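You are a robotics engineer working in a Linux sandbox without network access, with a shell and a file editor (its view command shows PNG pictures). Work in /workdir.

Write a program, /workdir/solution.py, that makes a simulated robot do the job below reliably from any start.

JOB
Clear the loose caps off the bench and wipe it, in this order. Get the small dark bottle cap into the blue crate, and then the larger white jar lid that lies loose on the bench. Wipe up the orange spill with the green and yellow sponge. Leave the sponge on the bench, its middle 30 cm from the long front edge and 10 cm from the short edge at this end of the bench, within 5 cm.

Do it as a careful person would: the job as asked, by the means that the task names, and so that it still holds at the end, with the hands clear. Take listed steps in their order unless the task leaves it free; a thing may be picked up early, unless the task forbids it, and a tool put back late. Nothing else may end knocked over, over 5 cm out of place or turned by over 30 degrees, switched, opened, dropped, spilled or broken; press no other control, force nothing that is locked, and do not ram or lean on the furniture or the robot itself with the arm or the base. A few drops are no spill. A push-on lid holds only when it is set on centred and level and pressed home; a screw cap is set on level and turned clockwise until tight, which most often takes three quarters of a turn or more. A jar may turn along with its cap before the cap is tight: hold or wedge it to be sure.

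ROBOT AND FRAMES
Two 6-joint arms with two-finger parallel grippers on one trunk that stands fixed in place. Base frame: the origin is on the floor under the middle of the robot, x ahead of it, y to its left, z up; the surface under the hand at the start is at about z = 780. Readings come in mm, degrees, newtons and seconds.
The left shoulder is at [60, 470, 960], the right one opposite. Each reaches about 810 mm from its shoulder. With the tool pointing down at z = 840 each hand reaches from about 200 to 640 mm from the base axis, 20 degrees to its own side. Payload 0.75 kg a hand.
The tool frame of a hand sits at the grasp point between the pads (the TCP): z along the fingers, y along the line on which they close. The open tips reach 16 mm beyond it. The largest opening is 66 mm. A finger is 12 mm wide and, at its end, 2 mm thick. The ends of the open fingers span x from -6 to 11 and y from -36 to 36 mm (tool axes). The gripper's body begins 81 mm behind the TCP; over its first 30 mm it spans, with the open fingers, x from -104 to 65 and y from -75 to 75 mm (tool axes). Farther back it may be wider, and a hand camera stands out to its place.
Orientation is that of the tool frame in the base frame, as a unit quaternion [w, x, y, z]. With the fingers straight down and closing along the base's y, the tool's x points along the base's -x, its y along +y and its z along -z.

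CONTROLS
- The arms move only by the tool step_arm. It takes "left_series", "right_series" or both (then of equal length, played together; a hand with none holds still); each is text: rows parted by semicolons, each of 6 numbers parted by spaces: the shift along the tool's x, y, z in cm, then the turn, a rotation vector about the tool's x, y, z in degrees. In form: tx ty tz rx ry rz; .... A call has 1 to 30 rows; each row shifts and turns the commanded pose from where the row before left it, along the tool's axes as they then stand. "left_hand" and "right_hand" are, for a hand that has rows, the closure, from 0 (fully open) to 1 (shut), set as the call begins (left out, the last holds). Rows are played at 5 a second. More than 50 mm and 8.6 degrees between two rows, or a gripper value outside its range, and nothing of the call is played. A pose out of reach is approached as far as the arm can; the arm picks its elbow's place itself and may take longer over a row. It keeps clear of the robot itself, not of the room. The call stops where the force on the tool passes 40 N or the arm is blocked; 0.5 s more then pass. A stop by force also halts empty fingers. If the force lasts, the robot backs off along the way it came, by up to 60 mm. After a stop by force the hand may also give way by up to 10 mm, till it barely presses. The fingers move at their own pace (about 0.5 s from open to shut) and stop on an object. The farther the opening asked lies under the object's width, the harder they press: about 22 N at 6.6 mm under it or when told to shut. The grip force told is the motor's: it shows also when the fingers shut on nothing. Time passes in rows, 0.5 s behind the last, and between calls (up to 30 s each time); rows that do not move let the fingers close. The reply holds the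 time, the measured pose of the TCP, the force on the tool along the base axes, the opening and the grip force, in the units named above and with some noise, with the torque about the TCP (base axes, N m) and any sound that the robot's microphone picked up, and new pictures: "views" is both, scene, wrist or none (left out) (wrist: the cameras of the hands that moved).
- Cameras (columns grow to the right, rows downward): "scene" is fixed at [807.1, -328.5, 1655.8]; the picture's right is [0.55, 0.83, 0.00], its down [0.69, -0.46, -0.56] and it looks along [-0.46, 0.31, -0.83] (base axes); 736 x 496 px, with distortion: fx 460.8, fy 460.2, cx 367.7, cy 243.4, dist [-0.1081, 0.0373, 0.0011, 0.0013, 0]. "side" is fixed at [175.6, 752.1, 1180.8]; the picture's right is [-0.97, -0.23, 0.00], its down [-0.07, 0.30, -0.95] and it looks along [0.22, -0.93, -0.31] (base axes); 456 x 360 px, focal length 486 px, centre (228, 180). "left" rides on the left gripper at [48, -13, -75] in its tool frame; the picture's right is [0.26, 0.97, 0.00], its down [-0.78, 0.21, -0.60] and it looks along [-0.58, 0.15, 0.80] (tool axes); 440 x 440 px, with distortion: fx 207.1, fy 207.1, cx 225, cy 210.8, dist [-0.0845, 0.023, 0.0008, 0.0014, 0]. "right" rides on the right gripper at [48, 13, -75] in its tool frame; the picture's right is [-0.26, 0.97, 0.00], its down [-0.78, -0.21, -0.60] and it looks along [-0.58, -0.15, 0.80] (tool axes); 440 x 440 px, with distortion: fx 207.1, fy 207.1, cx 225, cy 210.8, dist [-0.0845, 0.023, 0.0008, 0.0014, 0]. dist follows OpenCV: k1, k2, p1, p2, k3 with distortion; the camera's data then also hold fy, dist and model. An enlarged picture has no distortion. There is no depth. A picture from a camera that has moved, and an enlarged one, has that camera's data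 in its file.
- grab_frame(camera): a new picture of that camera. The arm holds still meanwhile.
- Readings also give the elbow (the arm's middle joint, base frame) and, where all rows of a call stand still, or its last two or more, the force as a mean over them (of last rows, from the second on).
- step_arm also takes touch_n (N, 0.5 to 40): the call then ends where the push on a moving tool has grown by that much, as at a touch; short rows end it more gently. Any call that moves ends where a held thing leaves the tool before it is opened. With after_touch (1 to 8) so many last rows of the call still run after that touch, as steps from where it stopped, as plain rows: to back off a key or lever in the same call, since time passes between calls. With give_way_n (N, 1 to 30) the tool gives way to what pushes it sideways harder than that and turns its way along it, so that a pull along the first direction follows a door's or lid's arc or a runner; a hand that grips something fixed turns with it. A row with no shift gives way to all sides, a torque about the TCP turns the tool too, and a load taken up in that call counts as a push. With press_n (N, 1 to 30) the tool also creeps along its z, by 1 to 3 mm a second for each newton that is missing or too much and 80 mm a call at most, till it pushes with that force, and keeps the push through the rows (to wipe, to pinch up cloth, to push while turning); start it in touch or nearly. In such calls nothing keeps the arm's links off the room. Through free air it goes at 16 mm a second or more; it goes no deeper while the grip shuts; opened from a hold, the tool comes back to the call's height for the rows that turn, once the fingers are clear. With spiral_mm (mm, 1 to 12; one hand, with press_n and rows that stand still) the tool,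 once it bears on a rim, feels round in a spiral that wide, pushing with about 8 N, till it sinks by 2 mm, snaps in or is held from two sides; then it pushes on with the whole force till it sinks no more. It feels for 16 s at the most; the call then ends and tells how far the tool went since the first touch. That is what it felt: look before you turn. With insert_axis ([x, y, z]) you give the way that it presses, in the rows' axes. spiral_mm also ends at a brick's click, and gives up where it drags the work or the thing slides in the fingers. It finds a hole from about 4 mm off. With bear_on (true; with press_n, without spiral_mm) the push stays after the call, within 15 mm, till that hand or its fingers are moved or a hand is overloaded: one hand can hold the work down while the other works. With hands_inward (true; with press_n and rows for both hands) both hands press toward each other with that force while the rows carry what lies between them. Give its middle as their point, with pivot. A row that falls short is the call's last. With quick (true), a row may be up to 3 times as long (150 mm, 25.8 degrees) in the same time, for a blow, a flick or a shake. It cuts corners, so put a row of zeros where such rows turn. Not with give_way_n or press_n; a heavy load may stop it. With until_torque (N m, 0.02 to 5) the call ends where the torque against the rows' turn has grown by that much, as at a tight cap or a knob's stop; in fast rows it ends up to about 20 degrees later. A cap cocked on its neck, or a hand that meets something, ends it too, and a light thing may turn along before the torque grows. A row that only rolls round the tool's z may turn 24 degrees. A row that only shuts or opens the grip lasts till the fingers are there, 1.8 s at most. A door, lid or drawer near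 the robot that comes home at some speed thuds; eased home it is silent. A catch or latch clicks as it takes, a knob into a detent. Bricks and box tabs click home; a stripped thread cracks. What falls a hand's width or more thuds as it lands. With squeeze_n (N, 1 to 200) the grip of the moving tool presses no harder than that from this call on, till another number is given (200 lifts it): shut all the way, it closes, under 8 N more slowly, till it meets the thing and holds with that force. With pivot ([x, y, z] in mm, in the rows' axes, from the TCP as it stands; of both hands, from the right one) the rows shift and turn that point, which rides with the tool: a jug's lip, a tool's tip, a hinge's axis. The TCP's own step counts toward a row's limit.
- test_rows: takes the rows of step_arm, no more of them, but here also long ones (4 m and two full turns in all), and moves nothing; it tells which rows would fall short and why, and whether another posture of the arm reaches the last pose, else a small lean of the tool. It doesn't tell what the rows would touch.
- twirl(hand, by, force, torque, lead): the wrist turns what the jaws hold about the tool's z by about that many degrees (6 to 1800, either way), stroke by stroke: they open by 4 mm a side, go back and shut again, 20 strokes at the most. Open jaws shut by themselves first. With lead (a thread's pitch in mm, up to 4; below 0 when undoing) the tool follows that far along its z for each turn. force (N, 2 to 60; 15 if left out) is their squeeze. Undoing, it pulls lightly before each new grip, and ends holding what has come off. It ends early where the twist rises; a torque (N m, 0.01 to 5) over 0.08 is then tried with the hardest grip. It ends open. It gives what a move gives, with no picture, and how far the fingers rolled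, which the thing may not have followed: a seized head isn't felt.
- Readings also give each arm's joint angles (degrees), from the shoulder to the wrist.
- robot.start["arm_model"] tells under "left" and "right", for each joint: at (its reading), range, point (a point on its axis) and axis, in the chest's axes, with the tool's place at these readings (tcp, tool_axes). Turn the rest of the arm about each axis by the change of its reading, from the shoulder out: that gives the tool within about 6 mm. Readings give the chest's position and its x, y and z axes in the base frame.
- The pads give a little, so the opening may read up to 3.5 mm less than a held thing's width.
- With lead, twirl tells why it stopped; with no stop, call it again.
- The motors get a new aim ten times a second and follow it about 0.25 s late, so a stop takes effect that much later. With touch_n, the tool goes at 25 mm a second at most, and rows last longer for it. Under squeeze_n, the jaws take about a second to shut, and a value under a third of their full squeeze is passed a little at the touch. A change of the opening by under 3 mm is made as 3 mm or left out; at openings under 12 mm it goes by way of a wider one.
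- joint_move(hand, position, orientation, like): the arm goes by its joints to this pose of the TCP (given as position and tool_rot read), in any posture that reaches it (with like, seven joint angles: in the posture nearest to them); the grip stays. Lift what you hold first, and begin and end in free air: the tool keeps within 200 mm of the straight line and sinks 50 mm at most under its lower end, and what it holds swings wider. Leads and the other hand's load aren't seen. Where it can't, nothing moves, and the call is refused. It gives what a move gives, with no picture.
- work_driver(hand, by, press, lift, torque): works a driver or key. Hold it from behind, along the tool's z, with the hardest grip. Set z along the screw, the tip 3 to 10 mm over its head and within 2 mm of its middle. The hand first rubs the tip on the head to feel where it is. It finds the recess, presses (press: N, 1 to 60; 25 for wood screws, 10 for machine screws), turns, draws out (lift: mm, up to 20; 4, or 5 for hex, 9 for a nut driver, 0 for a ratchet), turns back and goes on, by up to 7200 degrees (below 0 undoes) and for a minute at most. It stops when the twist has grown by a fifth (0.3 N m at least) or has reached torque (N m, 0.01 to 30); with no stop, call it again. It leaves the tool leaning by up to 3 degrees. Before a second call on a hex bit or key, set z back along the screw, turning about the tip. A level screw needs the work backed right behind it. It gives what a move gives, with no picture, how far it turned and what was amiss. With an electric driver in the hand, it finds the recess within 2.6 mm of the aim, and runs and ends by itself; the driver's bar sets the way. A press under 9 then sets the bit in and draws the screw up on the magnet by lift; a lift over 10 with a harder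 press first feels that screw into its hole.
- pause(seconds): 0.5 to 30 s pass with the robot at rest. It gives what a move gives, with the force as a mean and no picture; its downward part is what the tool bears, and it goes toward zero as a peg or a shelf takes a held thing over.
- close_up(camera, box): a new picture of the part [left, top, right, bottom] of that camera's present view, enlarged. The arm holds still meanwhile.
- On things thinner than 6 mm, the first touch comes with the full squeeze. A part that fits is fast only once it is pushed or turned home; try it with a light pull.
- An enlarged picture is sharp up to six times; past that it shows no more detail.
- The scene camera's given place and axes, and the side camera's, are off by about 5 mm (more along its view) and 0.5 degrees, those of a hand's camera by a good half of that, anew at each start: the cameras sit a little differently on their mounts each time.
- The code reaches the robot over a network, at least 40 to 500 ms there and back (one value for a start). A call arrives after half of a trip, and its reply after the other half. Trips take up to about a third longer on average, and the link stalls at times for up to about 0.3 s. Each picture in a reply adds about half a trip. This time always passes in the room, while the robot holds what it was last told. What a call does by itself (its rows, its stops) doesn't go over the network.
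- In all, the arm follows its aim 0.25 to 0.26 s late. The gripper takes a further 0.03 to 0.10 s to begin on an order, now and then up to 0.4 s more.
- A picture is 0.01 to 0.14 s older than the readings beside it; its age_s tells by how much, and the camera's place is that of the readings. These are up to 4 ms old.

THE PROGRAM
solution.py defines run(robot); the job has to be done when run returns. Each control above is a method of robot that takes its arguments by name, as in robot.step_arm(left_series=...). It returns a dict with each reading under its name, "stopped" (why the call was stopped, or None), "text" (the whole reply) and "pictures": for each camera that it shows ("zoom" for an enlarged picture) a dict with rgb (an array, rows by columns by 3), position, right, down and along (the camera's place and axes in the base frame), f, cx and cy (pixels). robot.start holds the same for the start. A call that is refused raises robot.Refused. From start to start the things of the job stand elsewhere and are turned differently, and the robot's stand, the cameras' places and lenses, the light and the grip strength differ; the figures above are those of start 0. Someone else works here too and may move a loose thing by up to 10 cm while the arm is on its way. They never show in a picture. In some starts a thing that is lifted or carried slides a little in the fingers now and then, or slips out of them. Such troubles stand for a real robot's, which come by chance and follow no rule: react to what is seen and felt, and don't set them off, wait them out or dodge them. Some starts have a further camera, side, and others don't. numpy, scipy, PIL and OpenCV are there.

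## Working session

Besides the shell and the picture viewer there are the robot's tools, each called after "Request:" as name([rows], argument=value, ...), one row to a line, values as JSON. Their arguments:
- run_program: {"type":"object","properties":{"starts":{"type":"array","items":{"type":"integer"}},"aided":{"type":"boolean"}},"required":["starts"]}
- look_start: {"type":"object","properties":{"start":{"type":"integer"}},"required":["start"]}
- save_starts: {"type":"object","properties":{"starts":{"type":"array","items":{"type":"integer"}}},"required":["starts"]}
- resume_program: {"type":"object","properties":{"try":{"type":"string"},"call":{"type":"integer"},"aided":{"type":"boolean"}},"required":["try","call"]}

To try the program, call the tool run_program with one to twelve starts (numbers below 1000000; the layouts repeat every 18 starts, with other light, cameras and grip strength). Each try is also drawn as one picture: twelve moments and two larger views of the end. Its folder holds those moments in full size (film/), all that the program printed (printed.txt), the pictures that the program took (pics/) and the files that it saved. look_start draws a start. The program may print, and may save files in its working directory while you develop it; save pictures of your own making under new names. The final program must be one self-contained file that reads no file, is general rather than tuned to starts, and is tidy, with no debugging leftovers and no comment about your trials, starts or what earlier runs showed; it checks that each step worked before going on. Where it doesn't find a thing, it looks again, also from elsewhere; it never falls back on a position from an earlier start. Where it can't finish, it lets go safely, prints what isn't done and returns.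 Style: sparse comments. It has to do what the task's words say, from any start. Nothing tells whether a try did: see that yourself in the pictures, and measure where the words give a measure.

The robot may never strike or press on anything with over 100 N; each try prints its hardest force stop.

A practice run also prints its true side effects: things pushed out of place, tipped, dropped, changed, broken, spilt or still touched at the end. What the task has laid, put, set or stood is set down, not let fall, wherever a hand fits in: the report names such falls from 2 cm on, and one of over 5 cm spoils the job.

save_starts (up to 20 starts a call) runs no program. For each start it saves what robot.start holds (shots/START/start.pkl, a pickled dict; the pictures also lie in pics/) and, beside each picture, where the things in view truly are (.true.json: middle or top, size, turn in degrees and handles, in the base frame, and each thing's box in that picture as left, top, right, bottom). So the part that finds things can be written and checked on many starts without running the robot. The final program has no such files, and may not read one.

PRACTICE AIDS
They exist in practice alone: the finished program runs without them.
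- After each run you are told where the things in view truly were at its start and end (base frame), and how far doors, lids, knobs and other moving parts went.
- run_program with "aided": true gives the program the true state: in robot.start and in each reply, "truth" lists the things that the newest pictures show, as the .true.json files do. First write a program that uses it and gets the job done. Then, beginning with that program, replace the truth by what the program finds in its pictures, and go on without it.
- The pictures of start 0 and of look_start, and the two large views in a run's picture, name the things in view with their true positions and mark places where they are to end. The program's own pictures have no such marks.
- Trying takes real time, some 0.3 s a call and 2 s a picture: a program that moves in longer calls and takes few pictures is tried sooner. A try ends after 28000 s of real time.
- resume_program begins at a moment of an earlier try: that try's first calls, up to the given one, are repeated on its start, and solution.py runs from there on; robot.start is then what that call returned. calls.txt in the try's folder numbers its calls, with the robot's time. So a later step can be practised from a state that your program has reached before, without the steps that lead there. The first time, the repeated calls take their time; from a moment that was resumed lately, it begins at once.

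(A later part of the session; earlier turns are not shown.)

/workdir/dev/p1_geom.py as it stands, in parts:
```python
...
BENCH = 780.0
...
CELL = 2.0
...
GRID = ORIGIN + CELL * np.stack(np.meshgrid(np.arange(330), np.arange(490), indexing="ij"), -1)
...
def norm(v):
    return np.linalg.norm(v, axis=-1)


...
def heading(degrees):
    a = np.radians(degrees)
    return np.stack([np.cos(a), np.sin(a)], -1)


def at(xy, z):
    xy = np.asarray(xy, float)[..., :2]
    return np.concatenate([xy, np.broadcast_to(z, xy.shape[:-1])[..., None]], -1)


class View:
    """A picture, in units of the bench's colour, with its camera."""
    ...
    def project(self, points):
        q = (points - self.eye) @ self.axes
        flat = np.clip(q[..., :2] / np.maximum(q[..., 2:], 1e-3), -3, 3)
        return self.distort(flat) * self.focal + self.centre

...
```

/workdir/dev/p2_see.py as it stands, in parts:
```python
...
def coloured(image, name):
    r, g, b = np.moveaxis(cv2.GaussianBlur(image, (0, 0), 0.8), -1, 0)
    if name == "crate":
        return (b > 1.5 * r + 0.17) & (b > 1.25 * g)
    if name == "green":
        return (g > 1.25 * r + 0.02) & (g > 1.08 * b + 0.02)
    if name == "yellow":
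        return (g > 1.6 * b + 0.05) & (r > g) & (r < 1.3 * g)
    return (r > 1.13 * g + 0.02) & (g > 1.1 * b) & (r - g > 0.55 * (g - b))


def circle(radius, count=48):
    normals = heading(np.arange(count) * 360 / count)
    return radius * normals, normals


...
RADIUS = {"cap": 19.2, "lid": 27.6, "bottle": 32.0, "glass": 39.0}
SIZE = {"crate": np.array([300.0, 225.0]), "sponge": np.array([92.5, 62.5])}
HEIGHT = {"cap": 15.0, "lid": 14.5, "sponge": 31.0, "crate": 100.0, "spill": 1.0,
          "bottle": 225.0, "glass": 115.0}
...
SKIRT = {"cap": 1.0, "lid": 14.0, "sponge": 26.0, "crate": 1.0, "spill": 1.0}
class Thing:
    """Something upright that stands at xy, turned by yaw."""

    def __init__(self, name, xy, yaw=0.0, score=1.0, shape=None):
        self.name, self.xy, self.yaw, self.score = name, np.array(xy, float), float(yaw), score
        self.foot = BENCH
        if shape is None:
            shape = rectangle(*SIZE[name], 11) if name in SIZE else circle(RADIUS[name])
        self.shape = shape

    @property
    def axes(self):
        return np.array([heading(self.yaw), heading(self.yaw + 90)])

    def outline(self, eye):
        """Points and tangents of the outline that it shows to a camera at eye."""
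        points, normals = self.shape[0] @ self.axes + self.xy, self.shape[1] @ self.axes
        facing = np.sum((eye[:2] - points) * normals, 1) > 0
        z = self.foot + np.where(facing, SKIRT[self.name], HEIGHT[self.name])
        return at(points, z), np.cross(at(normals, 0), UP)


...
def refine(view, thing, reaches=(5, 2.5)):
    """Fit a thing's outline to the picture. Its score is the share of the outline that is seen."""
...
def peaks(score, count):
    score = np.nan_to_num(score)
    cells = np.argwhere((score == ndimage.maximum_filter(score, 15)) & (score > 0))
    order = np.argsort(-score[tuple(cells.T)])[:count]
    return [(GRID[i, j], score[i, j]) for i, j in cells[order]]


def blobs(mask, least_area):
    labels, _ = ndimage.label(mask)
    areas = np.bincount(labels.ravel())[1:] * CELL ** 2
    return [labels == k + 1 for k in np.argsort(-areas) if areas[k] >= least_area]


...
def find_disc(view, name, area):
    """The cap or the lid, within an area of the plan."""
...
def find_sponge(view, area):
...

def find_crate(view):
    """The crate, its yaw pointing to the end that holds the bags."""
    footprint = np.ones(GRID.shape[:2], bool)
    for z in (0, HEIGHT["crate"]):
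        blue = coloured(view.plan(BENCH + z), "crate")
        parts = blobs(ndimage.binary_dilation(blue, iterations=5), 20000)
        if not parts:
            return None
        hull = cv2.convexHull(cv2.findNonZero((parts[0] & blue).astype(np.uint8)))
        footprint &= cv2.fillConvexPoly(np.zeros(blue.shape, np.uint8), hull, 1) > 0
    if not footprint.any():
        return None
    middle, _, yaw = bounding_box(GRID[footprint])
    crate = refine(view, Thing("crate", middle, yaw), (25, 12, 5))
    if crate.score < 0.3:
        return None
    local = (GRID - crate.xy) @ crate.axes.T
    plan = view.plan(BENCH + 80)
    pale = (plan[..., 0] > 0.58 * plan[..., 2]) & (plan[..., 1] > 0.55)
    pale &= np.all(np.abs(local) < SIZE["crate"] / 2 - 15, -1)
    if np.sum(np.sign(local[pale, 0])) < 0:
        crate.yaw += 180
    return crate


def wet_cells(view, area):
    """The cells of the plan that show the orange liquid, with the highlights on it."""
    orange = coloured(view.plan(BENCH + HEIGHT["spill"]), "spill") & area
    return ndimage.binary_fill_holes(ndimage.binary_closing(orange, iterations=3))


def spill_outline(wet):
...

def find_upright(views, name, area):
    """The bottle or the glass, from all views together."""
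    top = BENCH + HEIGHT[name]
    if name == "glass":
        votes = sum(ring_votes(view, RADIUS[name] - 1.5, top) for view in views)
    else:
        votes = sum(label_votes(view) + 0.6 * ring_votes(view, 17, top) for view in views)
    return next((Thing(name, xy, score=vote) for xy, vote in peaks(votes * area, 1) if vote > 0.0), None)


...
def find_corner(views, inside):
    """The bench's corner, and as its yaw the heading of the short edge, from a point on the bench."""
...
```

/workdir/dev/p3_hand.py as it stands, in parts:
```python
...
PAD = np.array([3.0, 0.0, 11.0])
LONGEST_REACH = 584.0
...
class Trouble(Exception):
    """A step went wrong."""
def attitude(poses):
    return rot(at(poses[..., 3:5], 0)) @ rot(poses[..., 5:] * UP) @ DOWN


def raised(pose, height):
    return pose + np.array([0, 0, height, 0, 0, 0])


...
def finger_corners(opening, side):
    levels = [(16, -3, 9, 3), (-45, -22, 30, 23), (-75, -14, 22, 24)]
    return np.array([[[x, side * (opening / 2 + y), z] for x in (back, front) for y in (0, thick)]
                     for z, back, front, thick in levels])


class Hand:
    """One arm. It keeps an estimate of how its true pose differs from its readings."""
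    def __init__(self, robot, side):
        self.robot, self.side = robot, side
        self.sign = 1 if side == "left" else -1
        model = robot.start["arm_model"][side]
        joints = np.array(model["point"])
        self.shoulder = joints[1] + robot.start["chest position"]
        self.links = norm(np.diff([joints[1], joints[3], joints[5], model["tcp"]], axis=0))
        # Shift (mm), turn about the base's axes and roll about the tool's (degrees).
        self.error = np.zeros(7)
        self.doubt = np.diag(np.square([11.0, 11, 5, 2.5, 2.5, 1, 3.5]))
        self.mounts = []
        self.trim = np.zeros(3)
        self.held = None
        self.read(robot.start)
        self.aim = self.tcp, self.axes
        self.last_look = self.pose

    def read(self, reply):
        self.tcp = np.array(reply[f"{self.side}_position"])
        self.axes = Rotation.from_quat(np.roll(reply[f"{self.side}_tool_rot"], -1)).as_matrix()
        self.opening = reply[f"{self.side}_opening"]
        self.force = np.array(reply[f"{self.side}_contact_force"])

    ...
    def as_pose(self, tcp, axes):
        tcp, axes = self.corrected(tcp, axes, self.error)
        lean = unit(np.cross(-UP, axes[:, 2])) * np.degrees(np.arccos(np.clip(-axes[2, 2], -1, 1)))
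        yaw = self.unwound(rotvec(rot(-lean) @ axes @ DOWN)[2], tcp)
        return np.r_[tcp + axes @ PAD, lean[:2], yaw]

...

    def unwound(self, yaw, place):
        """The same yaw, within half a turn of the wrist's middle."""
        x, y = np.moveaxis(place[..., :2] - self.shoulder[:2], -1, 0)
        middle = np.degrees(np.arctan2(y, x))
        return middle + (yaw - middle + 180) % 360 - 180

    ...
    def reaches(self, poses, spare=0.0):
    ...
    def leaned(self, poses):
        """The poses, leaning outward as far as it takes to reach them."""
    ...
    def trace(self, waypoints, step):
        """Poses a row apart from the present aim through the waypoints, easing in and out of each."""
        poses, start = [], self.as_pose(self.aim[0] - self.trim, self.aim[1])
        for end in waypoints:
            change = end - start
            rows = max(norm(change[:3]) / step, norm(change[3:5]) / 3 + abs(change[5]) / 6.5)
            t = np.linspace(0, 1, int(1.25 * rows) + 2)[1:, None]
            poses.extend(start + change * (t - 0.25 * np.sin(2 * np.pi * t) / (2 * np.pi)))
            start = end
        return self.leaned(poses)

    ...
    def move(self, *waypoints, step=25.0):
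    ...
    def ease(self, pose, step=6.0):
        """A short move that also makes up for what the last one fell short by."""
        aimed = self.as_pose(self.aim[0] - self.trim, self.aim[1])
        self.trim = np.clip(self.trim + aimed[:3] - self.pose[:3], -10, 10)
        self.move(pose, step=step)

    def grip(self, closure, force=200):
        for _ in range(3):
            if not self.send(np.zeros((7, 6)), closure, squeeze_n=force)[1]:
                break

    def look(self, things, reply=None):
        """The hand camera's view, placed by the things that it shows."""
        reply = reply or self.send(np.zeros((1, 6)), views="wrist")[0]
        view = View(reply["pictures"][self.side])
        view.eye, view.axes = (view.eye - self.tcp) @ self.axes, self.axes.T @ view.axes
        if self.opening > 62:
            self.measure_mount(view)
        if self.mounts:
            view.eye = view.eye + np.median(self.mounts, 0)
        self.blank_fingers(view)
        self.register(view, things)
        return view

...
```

```bash
cd /workdir; sed -i 's/return (r > 1.13 \* g + 0.02) & (g > 1.1 \* b) & (r - g > 0.55 \* (g - b))/return (r > 0.45) \& (r > 1.13 * g + 0.02) \& (g > 1.1 * b) \& (r - g > 0.55 * (g - b))/' dev/p2_see.py
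python - <<'E'
s=open('dev/p2_see.py').read()
s=s.replace('''def find_upright(views, name, area):
    """The bottle or the glass, from all views together."""''','''def find_upright(views, name, area, known=None):
    """The bottle or the glass, from all views together. A known place has a head start."""''')
s=s.replace('''    return next((Thing(name, xy, score=vote) for xy, vote in peaks(votes * area, 1) if vote > 0.0), None)''','''    if known:
        votes = np.where(norm(GRID - known.xy) < 10, np.maximum(votes, 0.4) + 0.35, votes)
    return next((Thing(name, xy, score=vote) for xy, vote in peaks(votes * area, 1) if vote > 0.6), None)''')
open('dev/p2_see.py','w').write(s)
E
cat > dev/p4_plan.py <<'E'
from p3_hand import *  # dev


CRATE_FLOOR = BENCH + 4
CRATE_WALL = 12.0
GRIP_HEIGHT = {"cap": 8.0, "lid": 8.0, "sponge": 14.0}


def box_points(low, high, spacing=12):
    """Points on the lower face and the upright edges of a box in the tool's axes."""
    steps = [np.linspace(a, b, int((b - a) / spacing) + 2) for a, b in zip(low, high)]
    points = np.stack(np.meshgrid(*steps), -1).reshape(-1, 3)
    return points[np.sum((points == low) | (points == high), 1) >= 2]


GRIPPER = np.vstack([box_points((-18, -75, -100), (26, 75, -74)),
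                     box_points((-110, -22, -140), (-30, 22, -97)),
                     box_points((42, -22, -95), (68, 22, -68)),
                     box_points((-30, -30, -230), (30, 30, -100), 25)])


def body_points(poses, opening, load=None):
    """Where the gripper and its load are at each pose."""
    parts = [GRIPPER] + ([] if load is None else [load])
    for side in (-1, 1):
        tip, knuckle, _ = finger_corners(opening, side)
        parts.append(np.linspace(tip, knuckle, 5).reshape(-1, 3))
    return poses[:, None, :3] + (np.vstack(parts) - PAD) @ attitude(poses).transpose(0, 2, 1)


def block_distance(beside, above):
    return np.hypot(np.maximum(beside, 0), np.maximum(above, 0)) + np.minimum(np.maximum(beside, above), 0)


def rectangle_distance(local, size):
    return block_distance(*np.moveaxis(np.abs(local) - np.asarray(size) / 2, -1, 0))


def footprint_distance(thing, xy):
    local = (xy[..., :2] - thing.xy) @ thing.axes.T
    return rectangle_distance(local, SIZE[thing.name]) if thing.name in SIZE else norm(local) - RADIUS[thing.name]


def clearance(points, things):
    """The least distance of each set of points from the things."""
    least = np.full(points.shape[:-1], 99.0)
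    for thing in things:
        beside, height = footprint_distance(thing, points), points[..., 2] - thing.foot
        if thing.name == "crate":
            beside = np.abs(beside + CRATE_WALL / 2) - CRATE_WALL / 2
            local = (points[..., :2] - thing.xy) @ thing.axes.T
            bags = block_distance(rectangle_distance(local - (82, 12), (128, 228)), height - 135)
            slope = 0.67 * height - 0.74 * (local[..., 1] + 110)
            least = np.minimum(least, np.maximum(bags, slope))
        elif thing.name == "bottle":
            beside = beside + np.clip(height - 185, 0, 40) * 0.3
        margin = {"bottle": 8, "glass": 8, "cap": -6, "lid": -6}.get(thing.name, 0)
        least = np.minimum(least, block_distance(beside, height - HEIGHT[thing.name]) - margin)
    return least.min(-1)


def stances(hand, places, yaws, pitches):
    """Poses at each place, with each yaw, and pitched about the line on which the fingers close."""
    place, yaw, pitch = (v.ravel() for v in np.meshgrid(np.arange(len(places)), yaws, pitches))
    place = np.asarray(places)[place]
    return np.c_[place, pitch[:, None] * heading(yaw + 90), hand.unwound(yaw, place)]


def pitch_of(poses):
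    return np.sum(poses[..., 3:5] * heading(poses[..., 5] + 90), -1)


def choose(hand, poses, things, opening, load=None, pitch=0.0, cost=0.0):
    """The pose with ample room that is nearest to that pitch, and the room that it has."""
    cost = cost + 0.2 * np.abs(pitch_of(poses) - pitch) + 0.01 * np.abs(poses[:, 5] - hand.pose[5])
    usable = hand.reaches(poses, 3) & hand.reaches(hand.leaned(raised(poses, 170)))
    if not usable.any():
        return None, -np.inf
    poses, cost = poses[usable], cost[usable]
    room = np.concatenate([clearance(body_points(poses[k:k + 500], opening, load), things)
                           for k in range(0, len(poses), 500)])
    best = np.argmax(np.minimum(room, 14) + 0.4 * np.minimum(room, 26) - cost)
    return poses[best], room[best]


def plan_grasp(hand, thing, things):
    place = at(thing.xy, thing.foot + GRIP_HEIGHT[thing.name])
    yaws = thing.yaw + np.array([0, 180]) if thing.name == "sponge" else np.arange(0, 360, 10)
    return choose(hand, stances(hand, [place], yaws, np.arange(-40, 41, 4)), things, 66)
E
cat > dev/p5_job.py <<'E'
from p4_plan import *  # dev


ENOUGH_ROOM = 11.0
LEAST_ROOM = 2.0
SQUEEZE = {"cap": 12, "lid": 12, "sponge": 12}
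SPONGE_PLACE = np.array([300.0, -100.0])


class Job:
    def __init__(self, robot):
        self.robot = robot
        self.left, self.right = Hand(robot, "left"), Hand(robot, "right")
        self.things = {}
        self.corner = None
        self.wet = np.zeros(GRID.shape[:2], bool)

    # Seeing

    def obstacles(self, but=None):
        return [thing for name, thing in self.things.items() if name not in (but, "spill")]

    def landmarks(self):
        return [thing for name, thing in self.things.items() if name in SKIRT and thing.foot == BENCH]

    def inset(self, xy):
        """How far a point lies inside the bench's edges."""
        if not self.corner:
            return np.full(xy.shape[:-1], 99.0)
        return np.min((xy[..., :2] - self.corner.xy) @ self.corner.axes.T * (1, -1), -1)

    def scene(self):
        return View(self.robot.grab_frame(camera="scene")["pictures"]["scene"])

    def search_area(self, name):
        area = (self.inset(GRID) > (-60 if name == "sponge" else 0)) & (np.abs(GRID[..., 1]) < 420)
        area &= GRID[..., 0] < (800 if name in ("bottle", "glass") else 700)
        for other in self.obstacles(name):
            if other.name not in ("cap", "lid"):
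                area &= footprint_distance(other, GRID) > RADIUS.get(name, 10) - 10
        return area

    def survey(self, views, names=("crate", "sponge", "bottle", "glass", "cap", "lid")):
        """Look for the named things, and note those that are new or have moved. Returns their names."""
        moved = []
        for name in names:
            known, area = self.things.get(name), self.search_area(name)
            if name in (self.left.held, self.right.held) or (known and known.foot != BENCH):
                continue
            if name in ("bottle", "glass"):
                finds = [find_upright(views, name, area, known)]
            elif name == "crate":
                finds = [find_crate(view) for view in views]
            else:
                finds = [find_small(view, name, area) for view in views]
            finds = [thing for thing in finds if thing]
            if finds and not (known and any(same_place(known, thing) for thing in finds)):
                self.things[name] = max(finds, key=lambda thing: thing.score)
                moved.append(name)
                log("survey", name, [(t.xy, round(t.yaw), round(t.score, 2)) for t in finds], "was", known and known.xy)  # dev
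        return moved

    def find_spill(self, views):
        area = self.search_area("spill")
        patches = [blob for view in views for blob in blobs(wet_cells(view, area), 300)[:1]]
        if patches:
            self.wet = max(patches, key=np.sum)
            self.things["spill"] = spill_outline(self.wet)

    def get_bearings(self):
        views = [View(self.robot.start["pictures"]["scene"])]
        self.survey(views, ("crate", "sponge", "cap", "lid"))
        self.find_spill(views)
        views += [hand.look(self.landmarks(), self.robot.start) for hand in (self.left, self.right)]
        lookouts = self.lookouts()
        while views[-1]:
            if "spill" not in self.things:
                self.find_spill(views)
            small = [self.things[name].xy for name in ("cap", "lid", "spill", "sponge") if name in self.things]
            self.corner = find_corner(views, np.mean(small, 0)) if small else None
            self.survey(views)
            if self.corner and len(self.things) == len(HEIGHT):
                break
            views.append(next(lookouts, None))
        log("corner", self.corner and (self.corner.xy, self.corner.yaw))  # dev

    def lookouts(self):
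        """Views of the bench from one place after another."""
        for hand, x, y in [(self.right, 400, -60), (self.left, 440, 120), (self.left, 520, 60),
                           (self.right, 500, -120), (self.right, 420, -330)]:
            self.park(self.other(hand))
            self.travel(hand, np.array([x, y, BENCH + 270, 0, 0, 0.0]))
            yield hand.look(self.landmarks())

    # Moving

    def other(self, hand):
        return self.right if hand is self.left else self.left

    def travel(self, hand, goal):
        """Go up, across and down, no higher than it takes to keep clear of everything."""
        start, best = hand.aimed, (-np.inf, None)
        for height in (0, 50, 110, 160, 200, 270):
            top = max(start[2], goal[2], BENCH + height)
            way = [raised(start, top - start[2]), raised(goal, top - goal[2]), goal]
            poses = hand.trace(way, 12)
            room = clearance(body_points(poses, hand.opening, hand.load), self.obstacles())
            margin = room.min() - min(18, room[0] - 3, room[-1] - 3) - 500 * np.mean(~hand.reaches(poses, -2))
            if margin > best[0]:
                best = margin, way
            if margin >= 0:
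                break
        log("travel", hand.side, goal, "via", best[1][0][2], "margin", best[0])  # dev
        hand.move(*best[1], step=18 if hand.held else 28)

    def park(self, hand):
        rest = np.array([250, hand.sign * 390, BENCH + 280, 0, 0, 0.0])
        if norm(hand.pose[:3] - rest[:3]) > 40:
            self.travel(hand, rest)

    def sight(self, hand, name):
        """The thing as the hand's camera shows it now."""
        view = hand.look(self.landmarks())
        known = self.things[name]
        seen = refine(view, known) if name == "sponge" else find_disc(view, name, norm(GRID - known.xy) < 25)
        log("sight", name, seen and (seen.xy - known.xy, round(seen.yaw - known.yaw, 1), round(seen.score, 2)), "pad", hand.pose, "err", hand.error, len(hand.mounts))  # dev
        snap(view, [seen] + self.landmarks(), hand)  # dev
        if not seen or seen.score < 0.4 or not same_place(known, seen):
            self.relocate(name, [view])
            raise Trouble(f"the {name} is not where it was")
        return seen

    def relocate(self, name, views):
        """Search for a thing that is no longer where it was."""
        self.things.pop(name, None)
        self.survey([self.scene()] + views)
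        lookouts = self.lookouts()
        while name not in self.things and (view := next(lookouts, None)):
            self.survey([view], [name])

    def pick(self, hand, name, grasp):
        self.park(self.other(hand))
        self.travel(hand, raised(grasp, 170))
        if self.survey([self.scene(), hand.look(self.landmarks())]):
            raise Trouble("something has been moved")
        above = HEIGHT[name] - GRIP_HEIGHT[name] + 5
        hand.move(raised(grasp, above + 50), step=18)
        for gap in (16, 7, 4, 3, 3, 3, 3):
            seen = self.sight(hand, name)
            turn = (seen.yaw - grasp[5] + 90) % 180 - 90 if name == "sponge" else 0
            grasp = np.r_[seen.xy, grasp[2:5], grasp[5] + turn]
            miss = (hand.pose[:2] - seen.xy) @ heading(grasp[5] + np.array([0, 90])).T
            log("   miss", miss, hand.pose[2] - grasp[2] - above)  # dev
            if gap < 7 and np.all(np.abs(miss) < ((5, 0.7) if name == "sponge" else (2.5, 2))):
                break
            hand.ease(raised(grasp, above + gap))
        hand.ease(raised(grasp, above / 2), step=3)
        hand.ease(grasp, step=3)
        snap(hand.look([]), [seen], hand)  # dev
        hand.grip(1, SQUEEZE[name])
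        log("   gripped", hand.opening, hand.pose, hand.pose - grasp, hand.force)  # dev
        hand.hold(self.things.pop(name), seen)
        hand.move(raised(grasp, 22), step=6)
        snap(hand.look([]), [], hand)  # dev
        self.check_hold(hand)

    @staticmethod
    def check_hold(hand):
        low, high = (12, 60) if hand.held == "sponge" else 2 * RADIUS[hand.held] + np.array([-9, 4])
        if not low < hand.opening < high:
            raise Trouble(f"the {hand.held} is not in the fingers")

    def put(self, hand, pose, foot):
        """Lower what the hand holds onto the level foot, let go of it and draw back."""
        hand.move(raised(pose, 25), step=14)
        hand.ease(raised(pose, 8))
        hand.ease(raised(pose, -1.5), step=3)
        self.check_hold(hand)
        log("   put", hand.pose - pose, hand.force)  # dev
        name = hand.held
        thing = Thing(name, hand.pose[:2], hand.pose[5])
        thing.foot = foot
        hand.release()
        self.things[name] = thing
        hand.move(raised(pose, 30), step=6)
        hand.move(raised(pose, 90), step=14)
        snap(hand.look([]), [thing], hand)  # dev

    # The steps

    def stow(self, name):
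        """Get the cap or the lid into the crate, by way of the left hand if the right can't get at it."""
        thing, others = self.things[name], self.obstacles(name)
        grasp, room = plan_grasp(self.right, thing, others)
        log("grasp right", grasp, room)  # dev
        if room < ENOUGH_ROOM:
            other_grasp, other_room = plan_grasp(self.left, thing, others)
            log("grasp left", other_grasp, other_room)  # dev
            if other_room > max(room + 3, LEAST_ROOM):
                self.pass_over(name, other_grasp)
                grasp, room = plan_grasp(self.right, self.things[name], others)
        if room < LEAST_ROOM:
            raise Trouble(f"no hand can get at the {name}")
        hand = self.right
        self.pick(hand, name, grasp)
        crate = self.things["crate"]
        spots = np.array([(s, t) for s in range(-108, 30, 12) for t in range(-60, 61, 15)])
        poses = stances(hand, at(spots @ crate.axes + crate.xy, hand.took[2] + CRATE_FLOOR - BENCH),
                        np.arange(0, 360, 22.5) + crate.yaw, np.unique(np.round([0, pitch_of(hand.took)])))
        local = (poses[:, :2] - crate.xy) @ crate.axes.T
        pose, room = choose(hand, poses, self.obstacles(), hand.opening + 14, hand.load, pitch_of(hand.took),
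                            0.12 * local[:, 0] if name == "cap" else 0.0)
        log("place", pose, room, (pose[:2] - crate.xy) @ crate.axes.T)  # dev
        self.travel(hand, raised(pose, 150))
        snap(hand.look(self.landmarks()), self.landmarks(), hand)
        self.put(hand, pose, CRATE_FLOOR)

    def pass_over(self, name, grasp):
        """Have the left hand set the thing down where the right hand has room to take it."""
        thing, others = self.things[name], self.obstacles(name)
        dry = ndimage.distance_transform_edt(~self.wet) * CELL if self.wet.any() else 99
        free = (dry > RADIUS[name] + 14) & (self.inset(GRID) > RADIUS[name] + 12)
        free &= norm(GRID - self.right.shoulder[:2]) < LONGEST_REACH + 60
        for other in others:
            free &= footprint_distance(other, GRID) > RADIUS[name] + 15
        spots = GRID[::7, ::7][free[::7, ::7]]
        best = (-np.inf, None)
        for spot in spots[np.argsort(norm(spots - thing.xy))[:80]]:
            regrasp, room = plan_grasp(self.right, Thing(name, spot), others)
            if room > LEAST_ROOM:
                poses = stances(self.left, [at(spot, grasp[2])], np.arange(0, 360, 10), pitch_of(grasp) * np.array([1, 0.5]))
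                pose, own_room = choose(self.left, poses, others, 66, pitch=pitch_of(grasp))
                merit = min(room, own_room + 6, 22) - 0.1 * abs(pitch_of(regrasp)) - 0.01 * norm(spot - thing.xy)
                if merit > best[0]:
                    best = merit, pose
        log("pass", best)  # dev
        if best[1] is None:
            raise Trouble(f"there is no place to pass the {name} over")
        self.pick(self.left, name, grasp)
        pose = raised(best[1], self.left.took[2] - grasp[2])
        self.travel(self.left, raised(pose, 25))
        self.put(self.left, pose, BENCH)

    def wipe(self):
        hand = self.left
        grasp, room = plan_grasp(hand, self.things["sponge"], self.obstacles("sponge"))
        log("grasp sponge", grasp, room)  # dev
        self.pick(hand, "sponge", grasp)
        wet, best = GRID[self.wet], (-np.inf, None)
        for yaw in range(0, 360, 15):
            axes = heading(yaw + np.array([0, 90]))
            low, high = (wet @ axes.T).min(0), (wet @ axes.T).max(0)
            middle, half = (low + high) / 2, (high - low) / 2
            span = max(half[1] - 12, 6)
            lanes = np.linspace(-span, span, int(span / 16) + 2)
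            ends = np.array([-1, 1]) * (half[0] + 10)
            corners = np.array([(end * (-1) ** k, lane) for k, lane in enumerate(lanes) for end in ends])
            level = stances(hand, at((corners + middle) @ axes, hand.took[2]), [yaw], [pitch_of(hand.took)])
            poses = hand.leaned(level)
            if hand.reaches(poses).all() and np.ptp(poses[:, 5]) < 1:
                room = clearance(body_points(poses, hand.opening, hand.load), self.obstacles()).min()
                merit = min(room, 22) - 0.5 * norm(poses[:, 3:5] - level[:, 3:5]).max() - 0.02 * abs(poses[0, 5] - hand.pose[5])
                if merit > best[0]:
                    best = merit, level
        log("wipe", best)  # dev
        strokes = best[1]
        self.travel(hand, raised(strokes[0], 25))
        self.things.pop("spill", None)
        hand.ease(raised(strokes[0], 5))
        strokes = raised(strokes, -7)
        for pose in [*strokes, *strokes[-2::-1]]:
            hand.move(pose, step=10)
            log("   stroke", hand.pose - pose, hand.force, hand.opening)  # dev
        snap(hand.look([]), [], hand)  # dev
        hand.move(raised(pose, 32), step=6)
        goal = self.corner.xy + SPONGE_PLACE @ self.corner.axes
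        poses = stances(hand, [at(goal, hand.took[2])], np.arange(0, 360, 10), pitch_of(hand.took) + np.arange(-21, 22, 3))
        pose, room = choose(hand, poses, self.obstacles(), 66, hand.load, pitch_of(hand.took))
        log("leave", pose, room)  # dev
        self.travel(hand, raised(pose, 25))
        self.put(hand, pose, BENCH)
        self.park(hand)


def run(robot):
    job = Job(robot)
    job.get_bearings()
    job.stow("cap")
    job.stow("lid")
    job.wipe()
E
python - <<'E'
s=open('dev/p3_hand.py').read()
s=s.replace("        self.held = None\n","        self.held = self.load = self.took = None\n")
s=s.replace('''    def unwound(self''','''    @property
    def aimed(self):
        return self.as_pose(self.aim[0] - self.trim, self.aim[1])

    def unwound(self''')
s=s.replace("poses, start = [], self.as_pose(self.aim[0] - self.trim, self.aim[1])","poses, start = [], self.aimed")
s=s.replace('''        aimed = self.as_pose(self.aim[0] - self.trim, self.aim[1])
        self.trim = np.clip(self.trim + aimed[:3]''','''        self.trim = np.clip(self.trim + self.aimed[:3]''')
s=s.replace('''    def look(self''','''    def hold(self, thing, seen):
        self.held, self.took = thing.name, self.pose
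        rim = seen.shape[0][::3] @ seen.axes + seen.xy
        self.load = (at(rim, thing.foot) - self.took[:3]) @ attitude(self.took) + PAD

    def release(self):
        self.grip(0 if self.held == "sponge" else max(0, 1 - (self.opening + 14) / 66))
        self.held = self.load = None

    def look(self''')
open('dev/p3_hand.py','w').write(s)
s=open('dev/p2_see.py').read()
s=s.replace('''def find_crate(view):''','''def find_small(view, name, area):
    return find_sponge(view, area) if name == "sponge" else find_disc(view, name, area)


def same_place(known, seen):
    turn = abs((seen.yaw - known.yaw + 90) % 180 - 90) if known.name in SIZE else 0
    return norm(seen.xy - known.xy) < (14 if known.name in ("bottle", "glass") else 8) and turn < 8


def find_crate(view):''')
open('dev/p2_see.py','w').write(s)
s=open('dev/p5_job.py').read()
s=s.replace('''        self.travel(hand, raised(grasp, 170))
''','''        self.travel(hand, raised(grasp, 170))
        if hand.opening < 64:
            hand.grip(0)
''')
open('dev/p5_job.py','w').write(s)
E
cat > dev/hook.py <<'E'


import pickle, traceback, time
np.set_printoptions(precision=1, suppress=True, linewidth=220, legacy='1.25')
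_L = {'t': 0, 'n': 0, 'k': 0, 'f': None, 'truth': {}}
def log(*a):
    print(f"[{_L['n']} {_L['t']}]", *[round(float(x), 1) if isinstance(x, float) else x for x in a], file=_L['f'], flush=True)
def snap(view, things, hand=None):
    im = np.clip(np.nan_to_num(view.image) * 170, 0, 255).astype(np.uint8).copy()
    for k, t in enumerate(things):
        if t:
            for u in view.project(t.outline(view.eye)[0]): cv2.circle(im, tuple(int(round(c)) for c in u), 0 if k else 1, (255, 0, 0), -1)
    cv2.putText(im, str(_L['n']), (4, 20), 0, 0.7, (255, 255, 0), 2)
    _L['k'] += 1
    cv2.imwrite(f"snap{_L['k']:03d}_{_L['n']}.png", im[..., ::-1])
class _Spy:
    def __init__(s, r): s.r = r; s.start = r.start; s.Refused = r.Refused; s.calls = [('start', {}, r.start)]
    def __getattr__(s, name):
        def f(**k):
            r = getattr(s.r, name)(**k); s.calls.append((name, k, r)); _L['n'] += 1; _L['t'] = r.get('t', _L['t'])
            x = [l for l in r['text'].split('\n') if not l.startswith(('t:', 'left_', 'right_', 'chest', 'left joints', 'right joints', 'taken')) and 'times;' not in l]
            if x: log('   TEXT', x)
            for t in r.get('truth', []):
                n = t['name'] + str(t.get('size', [''])[0])
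                if t['name'] in ('lid', 'sponge', 'sample crate', 'drink bottle', 'drinking glass'):
                    c = np.array(t['centre'])
                    if n not in _L['truth'] or norm(c - _L['truth'][n]) > 1.5:
                        log('      true', n, c, t.get('tilt', '')); _L['truth'][n] = c
            return r
        return f
_run = run
def run(robot):
    _L.update(t=0, n=0, k=0, f=open('out.txt', 'w'), truth={}); spy = _Spy(robot); t0 = time.time()
    try: _run(spy)
    except Exception: log(traceback.format_exc()); print('CRASH', traceback.format_exc()[-300:])
    finally:
        log('real', time.time() - t0); pickle.dump(spy.calls, open('log.pkl', 'wb'))
E
cat > build.py <<'E'
import sys,re
dev=len(sys.argv)<2
out=''
for p in('p1_geom','p2_see','p3_hand','p4_plan','p5_job'):
    for l in open(f'dev/{p}.py'):
        if re.match(r'from p\d',l):continue
        if l.rstrip().endswith('# dev') and not dev:continue
        out+=l
if dev:out+=open('dev/hook.py').read()
open('solution.py','w').write(out);compile(out,'solution.py','exec');print(len(out.split('\n')),'lines')
E
python build.py
```

```text
1069 lines
```

Request:
run_program(starts=[0], aided=true)

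```text
start 0: the program ran to its end; ended at 249 s after 97 calls; force stops 0; side effects: none; picture: runs/005_start0/film.png
truly, at the start (base frame, mm): lid middle [350.0, -20.0, 788.0], turned -90.0 degrees; sample crate middle [421.0, -221.0, 830.0], turned -99.0 degrees; lid middle [490.0, -20.0, 787.0], turned -90.0 degrees; sponge middle [370.0, 190.0, 796.0]; lab bench middle [727.0, -1615.0, 390.0], turned -90.0 degrees; sample bag middle [505.0, -167.0, 845.0], turned -9.0 degrees; sample bag middle [509.0, -182.0, 848.0], turned -9.0 degrees; sample bag middle [498.0, -216.0, 845.0], turned -9.0 degrees; sample bag middle [512.0, -205.0, 841.0], turned -9.0 degrees; sample bag middle [500.0, -240.0, 837.0], turned -9.0 degrees; sample bag middle [504.0, -253.0, 842.0], turned -9.0 degrees; sample bag middle [489.0, -274.0, 836.0], turned -9.0 degrees; drinking glass middle [639.0, 71.0, 838.0], turned -90.0 degrees
truly, at the end (base frame, mm): lid middle [326.0, -211.0, 792.0], turned 145.0 degrees; sample crate middle [425.0, -222.0, 830.0], turned -99.0 degrees; lid middle [353.0, -229.0, 800.0], turned -106.0 degrees; sponge middle [538.0, 173.0, 796.0]; lab bench middle [727.0, -1615.0, 390.0], turned -90.0 degrees; sample bag middle [338.0, -492.0, 783.0], turned 2.0 degrees; sample bag middle [382.0, -538.0, 790.0], turned -6.0 degrees; sample bag middle [411.0, -495.0, 783.0], turned 2.0 degrees; sample bag middle [493.0, -275.0, 836.0], turned -9.0 degrees; sample bag middle [508.0, -254.0, 842.0], turned -9.0 degrees; sample bag middle [504.0, -242.0, 837.0], turned -9.0 degrees; sample bag middle [502.0, -218.0, 845.0], turned -9.0 degrees; sample bag middle [515.0, -206.0, 841.0], turned -9.0 degrees; test order form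 middle [524.0, -460.0, 780.0], its own corners [[494.0, -564.0, 780.0], [612.0, -523.0, 780.0], [554.0, -356.0, 780.0], [436.0, -397.0, 780.0]], 100% lying open; sample bag middle [513.0, -183.0, 848.0], turned -9.0 degrees; sample bag middle [509.0, -168.0, 845.0], turned -9.0 degrees
```

```bash
cd /workdir; cut -c1-230 $(ls -d runs/*start0 | tail -1)/out.txt
```

```text
[0 0] survey crate [(array([ 421.7, -222.6]), 352, 0.7)] was None
[0 0] survey sponge [(array([366.8, 186.2]), 91, 1.0)] was None
[0 0] survey cap [(array([349.3, -23.3]), 1, 0.96)] was None
[0 0] survey lid [(array([488.5, -22.1]), 16, 1.0)] was None
[0 0] survey bottle [(array([ 678., -148.]), 0, 1.24)] was None
[0 0] survey glass [(array([634.,  68.]), 0, 1.71)] was None
[0 0] corner (array([255.3, 261.9]), 0.5)
[0 0] grasp right [349.3 -23.3 788.   -7.5  -2.7 -70. ] 27.2
[0 0] travel left [ 250.  390. 1060.    0.    0.    0.] via 1060.0 margin 81.0
[1 9.6]       true lid38.0 [350. -20. 788.] 0
[1 9.6]       true sample crate225.0 [ 421. -221.  830.] 0
[1 9.6]       true lid56.0 [490. -20. 787.] 0
[1 9.6]       true sponge [370. 190. 796.] 
[1 9.6] travel right [349.3 -23.3 958.   -7.5  -2.7 -70. ] via 1089.0 margin 71.6
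[2 15.6]       true drinking glass78.0 [639.  71. 838.] 0
[2 15.6]       true drink bottle64.0 [ 680. -147.  892.] 0
[6 24.6] sight cap (array([0.1, 0.2]), -3.4, 0.85) pad [351.6 -22.1 858.   -6.7  -3.1 -70.1] err [ 0.6 -6.1 -1.5 -0.9  1.2  0.1 -1.8] 2
[6 24.6]    miss [-0.2  2.4] 58.0
[8 29.2] sight cap (array([0. , 0.2]), 23.0, 0.85) pad [349.3 -23.2 815.9  -6.7  -3.1 -70.1] err [ 0.8 -6.2 -1.3 -0.9  1.2  0.1 -1.8] 3
[8 29.2]    miss [-0.  -0.1] 15.9
[10 32.2] sight cap (array([0.1, 0.2]), -13.8, 0.65) pad [349.5 -22.5 807.2  -6.7  -3.3 -70. ] err [ 0.9 -6.3 -1.1 -0.8  1.1  0.1 -1.9] 4
[10 32.2]    miss [-0.5  0.3] 7.2
[14 41.3]    gripped 36.6 [348.8 -23.6 786.3  -6.8  -3.2 -69.8] [-0.6 -0.5 -1.7  0.7 -0.5  0.2] [-3.6 -4.6  5.5]
[15 43.2]       true lid38.0 [345. -27. 790.] 2
[16 44.4] place [ 326.7 -208.5  790.3    1.     6.9  171.6] 23.4 [-96.  -0.]
[16 44.4] travel right [ 326.7 -208.5  940.3    1.     6.9  171.6] via 940.3 margin 21.7
[17 51.8]       true lid38.0 [339. -88. 922.] 12
[18 58.8]       true lid38.0 [ 326. -201.  927.] 1
[19 60.3]       true lid38.0 [ 324. -206.  929.] 1
[21 65.1]       true lid38.0 [ 326. -206.  815.] 2
[22 66.8]       true lid38.0 [ 327. -206.  799.] 2
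[23 68.5]       true lid38.0 [ 327. -205.  792.] 1
[23 68.5]    put [ 0.9  0.7  1.   1.2 -0.9  0.1] [ 2.7  2.2 12.2]
[25 74.4]       true lid38.0 [ 326. -208.  792.] 0
[27 77.7] grasp right [488.5 -22.1 788.  -12.3 -33.8 160. ] 28.5
[27 77.7] travel right [488.5 -22.1 958.  -12.3 -33.8 160. ] via 958.0 margin 17.5
[33 95.1] sight lid (array([0.1, 0.1]), 5.8, 0.92) pad [484.5 -28.3 845.4 -11.9 -34.3 158.9] err [ 0.6 -7.2 -2.6 -0.2  0.1 -0.1 -1.1] 7
[33 95.1]    miss [1.7 7.4] 45.9
[35 99.1] sight lid (array([0., 0.]), 2.6, 0.67) pad [487.9 -20.3 817.4 -11.5 -34.3 159.6] err [ 0.4 -6.8 -2.2 -0.2 -0.2 -0.1 -1. ] 8
[35 99.1]    miss [ 1.3 -1.4] 17.9
[37 102.3] sight lid (array([-0.,  0.]), 4.6, 0.6) pad [490.4 -20.1 810.4 -11.  -34.5 159.6] err [ 0.6 -6.8 -1.8 -0.2 -0.3 -0.1 -0.9] 9
[37 102.3]    miss [-1.1 -2.5] 10.9
[39 105.5] sight lid (array([-0.,  0.]), -29.1, 0.6) pad [488.4 -23.8 799.4 -11.5 -34.1 159.6] err [ 0.8 -7.  -1.5 -0.1 -0.3 -0.1 -0.9] 10
[39 105.5]    miss [-0.5  1.7] -0.1
[43 113.3]       true lid56.0 [491. -18. 787.] 0
[43 113.3]    gripped 55.1 [489.9 -20.4 788.5 -11.6 -34.3 159.8] [ 1.3  1.6  0.5  0.7 -0.4 -0.2] [2.8 4.8 3.4]
[44 115.2]       true lid56.0 [489. -21. 788.] 1
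[45 116.3] place [ 360.1 -228.6  792.5   -0.    -0.   149.1] 7.3 [-60. -15.]
[45 116.3] travel right [ 360.1 -228.6  942.5    0.     0.   149.1] via 980.0 margin 12.4
[46 123.8]       true lid56.0 [ 361. -220.  970.] 37
[47 125.3]       true lid56.0 [ 360. -222.  945.] 36
[49 130.0]       true lid56.0 [ 363. -222.  823.] 36
[50 132.0]       true lid38.0 [ 328. -208.  792.] 0
[50 132.0]       true sample crate225.0 [ 423. -221.  830.] 0
[50 132.0]       true lid56.0 [ 361. -223.  804.] 28
[51 134.1]       true lid38.0 [ 331. -207.  792.] 0
[51 134.1]       true sample crate225.0 [ 425. -222.  830.] 0
[51 134.1]       true lid56.0 [ 362. -221.  800.] 19
[51 134.1]    put [ 2.6  4.5  4.7  2.1 -1.6  0.5] [ 2.4  5.7 18.9]
[53 139.3]       true lid38.0 [ 326. -211.  792.] 0
[53 139.3]       true lid56.0 [ 353. -229.  800.] 19
[55 142.6] grasp sponge [366.8 186.2 794.    0.    0.  -89.5] 99.0
[55 142.6] travel right [ 250. -390. 1060.    0.    0.    0.] via 1060.0 margin 23.4
[57 152.3] travel left [366.8 186.2 964.    0.    0.  -89.5] via 1060.0 margin 81.0
[62 165.7] sight sponge (array([-0.1,  0.1]), -0.7, 0.96) pad [369.6 185.3 873.1  -0.4  -0.6 -88.6] err [-6.8 -6.5  0.1 -3.6  2.   0.3 -2.3] 3
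[62 165.7]    miss [1.  2.8] 57.1
[64 170.1] sight sponge (array([0., 0.]), -0.7, 0.91) pad [367.8 184.9 830.9  -0.1  -0.4 -89. ] err [-6.  -6.4  0.4 -3.3  2.   0.3 -2.8] 4
[64 170.1]    miss [1.3 1.1] 14.9
[66 172.8] sight sponge (array([0., 0.]), -0.4, 0.91) pad [367.  185.7 824.1  -0.7  -0.7 -89.7] err [-5.8 -6.5  0.4 -3.2  2.   0.4 -3.1] 5
[66 172.8]    miss [0.5 0.2] 8.1
[70 182.6]    gripped 35.9 [366.3 187.  792.3  -0.6  -0.6 -89.9] [-0.5  0.7 -1.7 -0.6 -0.6  0. ] [-0.5  0.6  5.3]
[71 184.6]       true sponge [363. 196. 799.] 
[72 185.8] wipe (21.40076053180493, array([[ 421.5,  133.1,  792.3,   -0.5,    0.3, -120. ],
       [ 371.7,   46.9,  792.3,   -0.5,    0.3, -120. ],
       [ 394.6,   33.7,  792.3,   -0.5,    0.3, -120. ],
       [ 444.3,  119.9,  792.3,   -0.5,    0.3, -120. ],
       [ 467.2,  106.7,  792.3,   -0.5,    0.3, -120. ],
       [ 417.4,   20.5,  792.3,   -0.5,    0.3, -120. ]]))
[72 185.8] travel left [ 421.5  133.1  817.3   -0.5    0.3 -120. ] via 817.3 margin 79.2
[73 188.8]       true sponge [421. 140. 814.] 
[74 190.5]       true sponge [424. 138. 799.] 
[75 191.8]       true sponge [426. 136. 796.] 
[75 191.8]    stroke [ 1.7 -1.7  6.2 -0.3 -0.3  0.3] [-8.2  7.   8.4] 30.7
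[76 195.3]       true sponge [383.  55. 796.] 
[76 195.3]    stroke [ 8.5  3.   4.8 -0.2 -0.7  0.2] [-9.9 18.8  5.9] 30.3
[77 197.0]       true sponge [396.  37. 796.] 
[77 197.0]    stroke [-0.2 -2.2  4.4 -0.3 -0.4  0.1] [-16.1  19.5   5.2] 30.3
[78 200.5]       true sponge [442. 109. 796.] 
[78 200.5]    stroke [ -4.8 -14.    3.4  -1.1  -0.1  -0.6] [  9.7 -18.7   7.5] 30.7
[79 202.2]       true sponge [468. 108. 796.] 
[79 202.2]    stroke [-1.5 -3.5  4.1 -0.6 -0.   0.1] [-19.   15.2   6.5] 30.7
[80 205.8]       true sponge [427.  29. 796.] 
[80 205.8]    stroke [ 7.   3.2  4.3 -0.3 -0.5  0.3] [-15.1  22.    4.1] 30.3
[81 209.3]       true sponge [465.  96. 796.] 
[81 209.3]    stroke [ -5.1 -14.4   2.9  -1.1  -0.1  -0.7] [ 12.5 -19.9   7.1] 30.7
[82 211.0]       true sponge [453. 117. 796.] 
[82 211.0]    stroke [ 4.3 -6.9  3.3 -1.  -0.7 -0.3] [ 17.4 -16.2   6. ] 30.7
[83 214.6]       true sponge [405.  41. 796.] 
[83 214.6]    stroke [ 7.7  2.4  3.9 -0.2 -0.6  0.2] [-11.8  20.2   4.9] 30.3
[84 216.3]       true sponge [386.  49. 796.] 
[84 216.3]    stroke [11.4 -1.6  2.3 -0.8 -0.9  0.2] [ 16.6 -17.5   5.4] 30.7
[85 219.8]       true sponge [421. 123. 796.] 
[85 219.8]    stroke [ -3.5 -13.    2.8  -1.1  -0.1  -0.6] [  7.9 -16.3   6.5] 30.7
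[87 224.0]       true sponge [420. 139. 800.] 
[87 224.0] leave [ 556.1  164.5  792.3   -6.5    1.1 -100. ] 25.8
[87 224.0] travel left [ 556.1  164.5  817.3   -6.5    1.1 -100. ] via 817.3 margin 5.4
[88 227.3]       true sponge [561. 169. 819.] 
[90 230.2]       true sponge [563. 168. 806.] 
[91 232.3]       true sponge [563. 168. 798.] 
[91 232.3]    put [ 1.5 -1.2  1.4 -0.6 -0.6 -0.2] [ 4.2 -3.3  6.5]
[92 234.8]       true sponge [561. 168. 796.] 
[93 237.1]       true sponge [553. 170. 796.] 
[94 239.2]       true sponge [538. 173. 796.] 
[95 240.4] travel left [ 250.  390. 1060.    0.    0.    0.] via 1060.0 margin 25.2
[97 248.8] real 480.6
```

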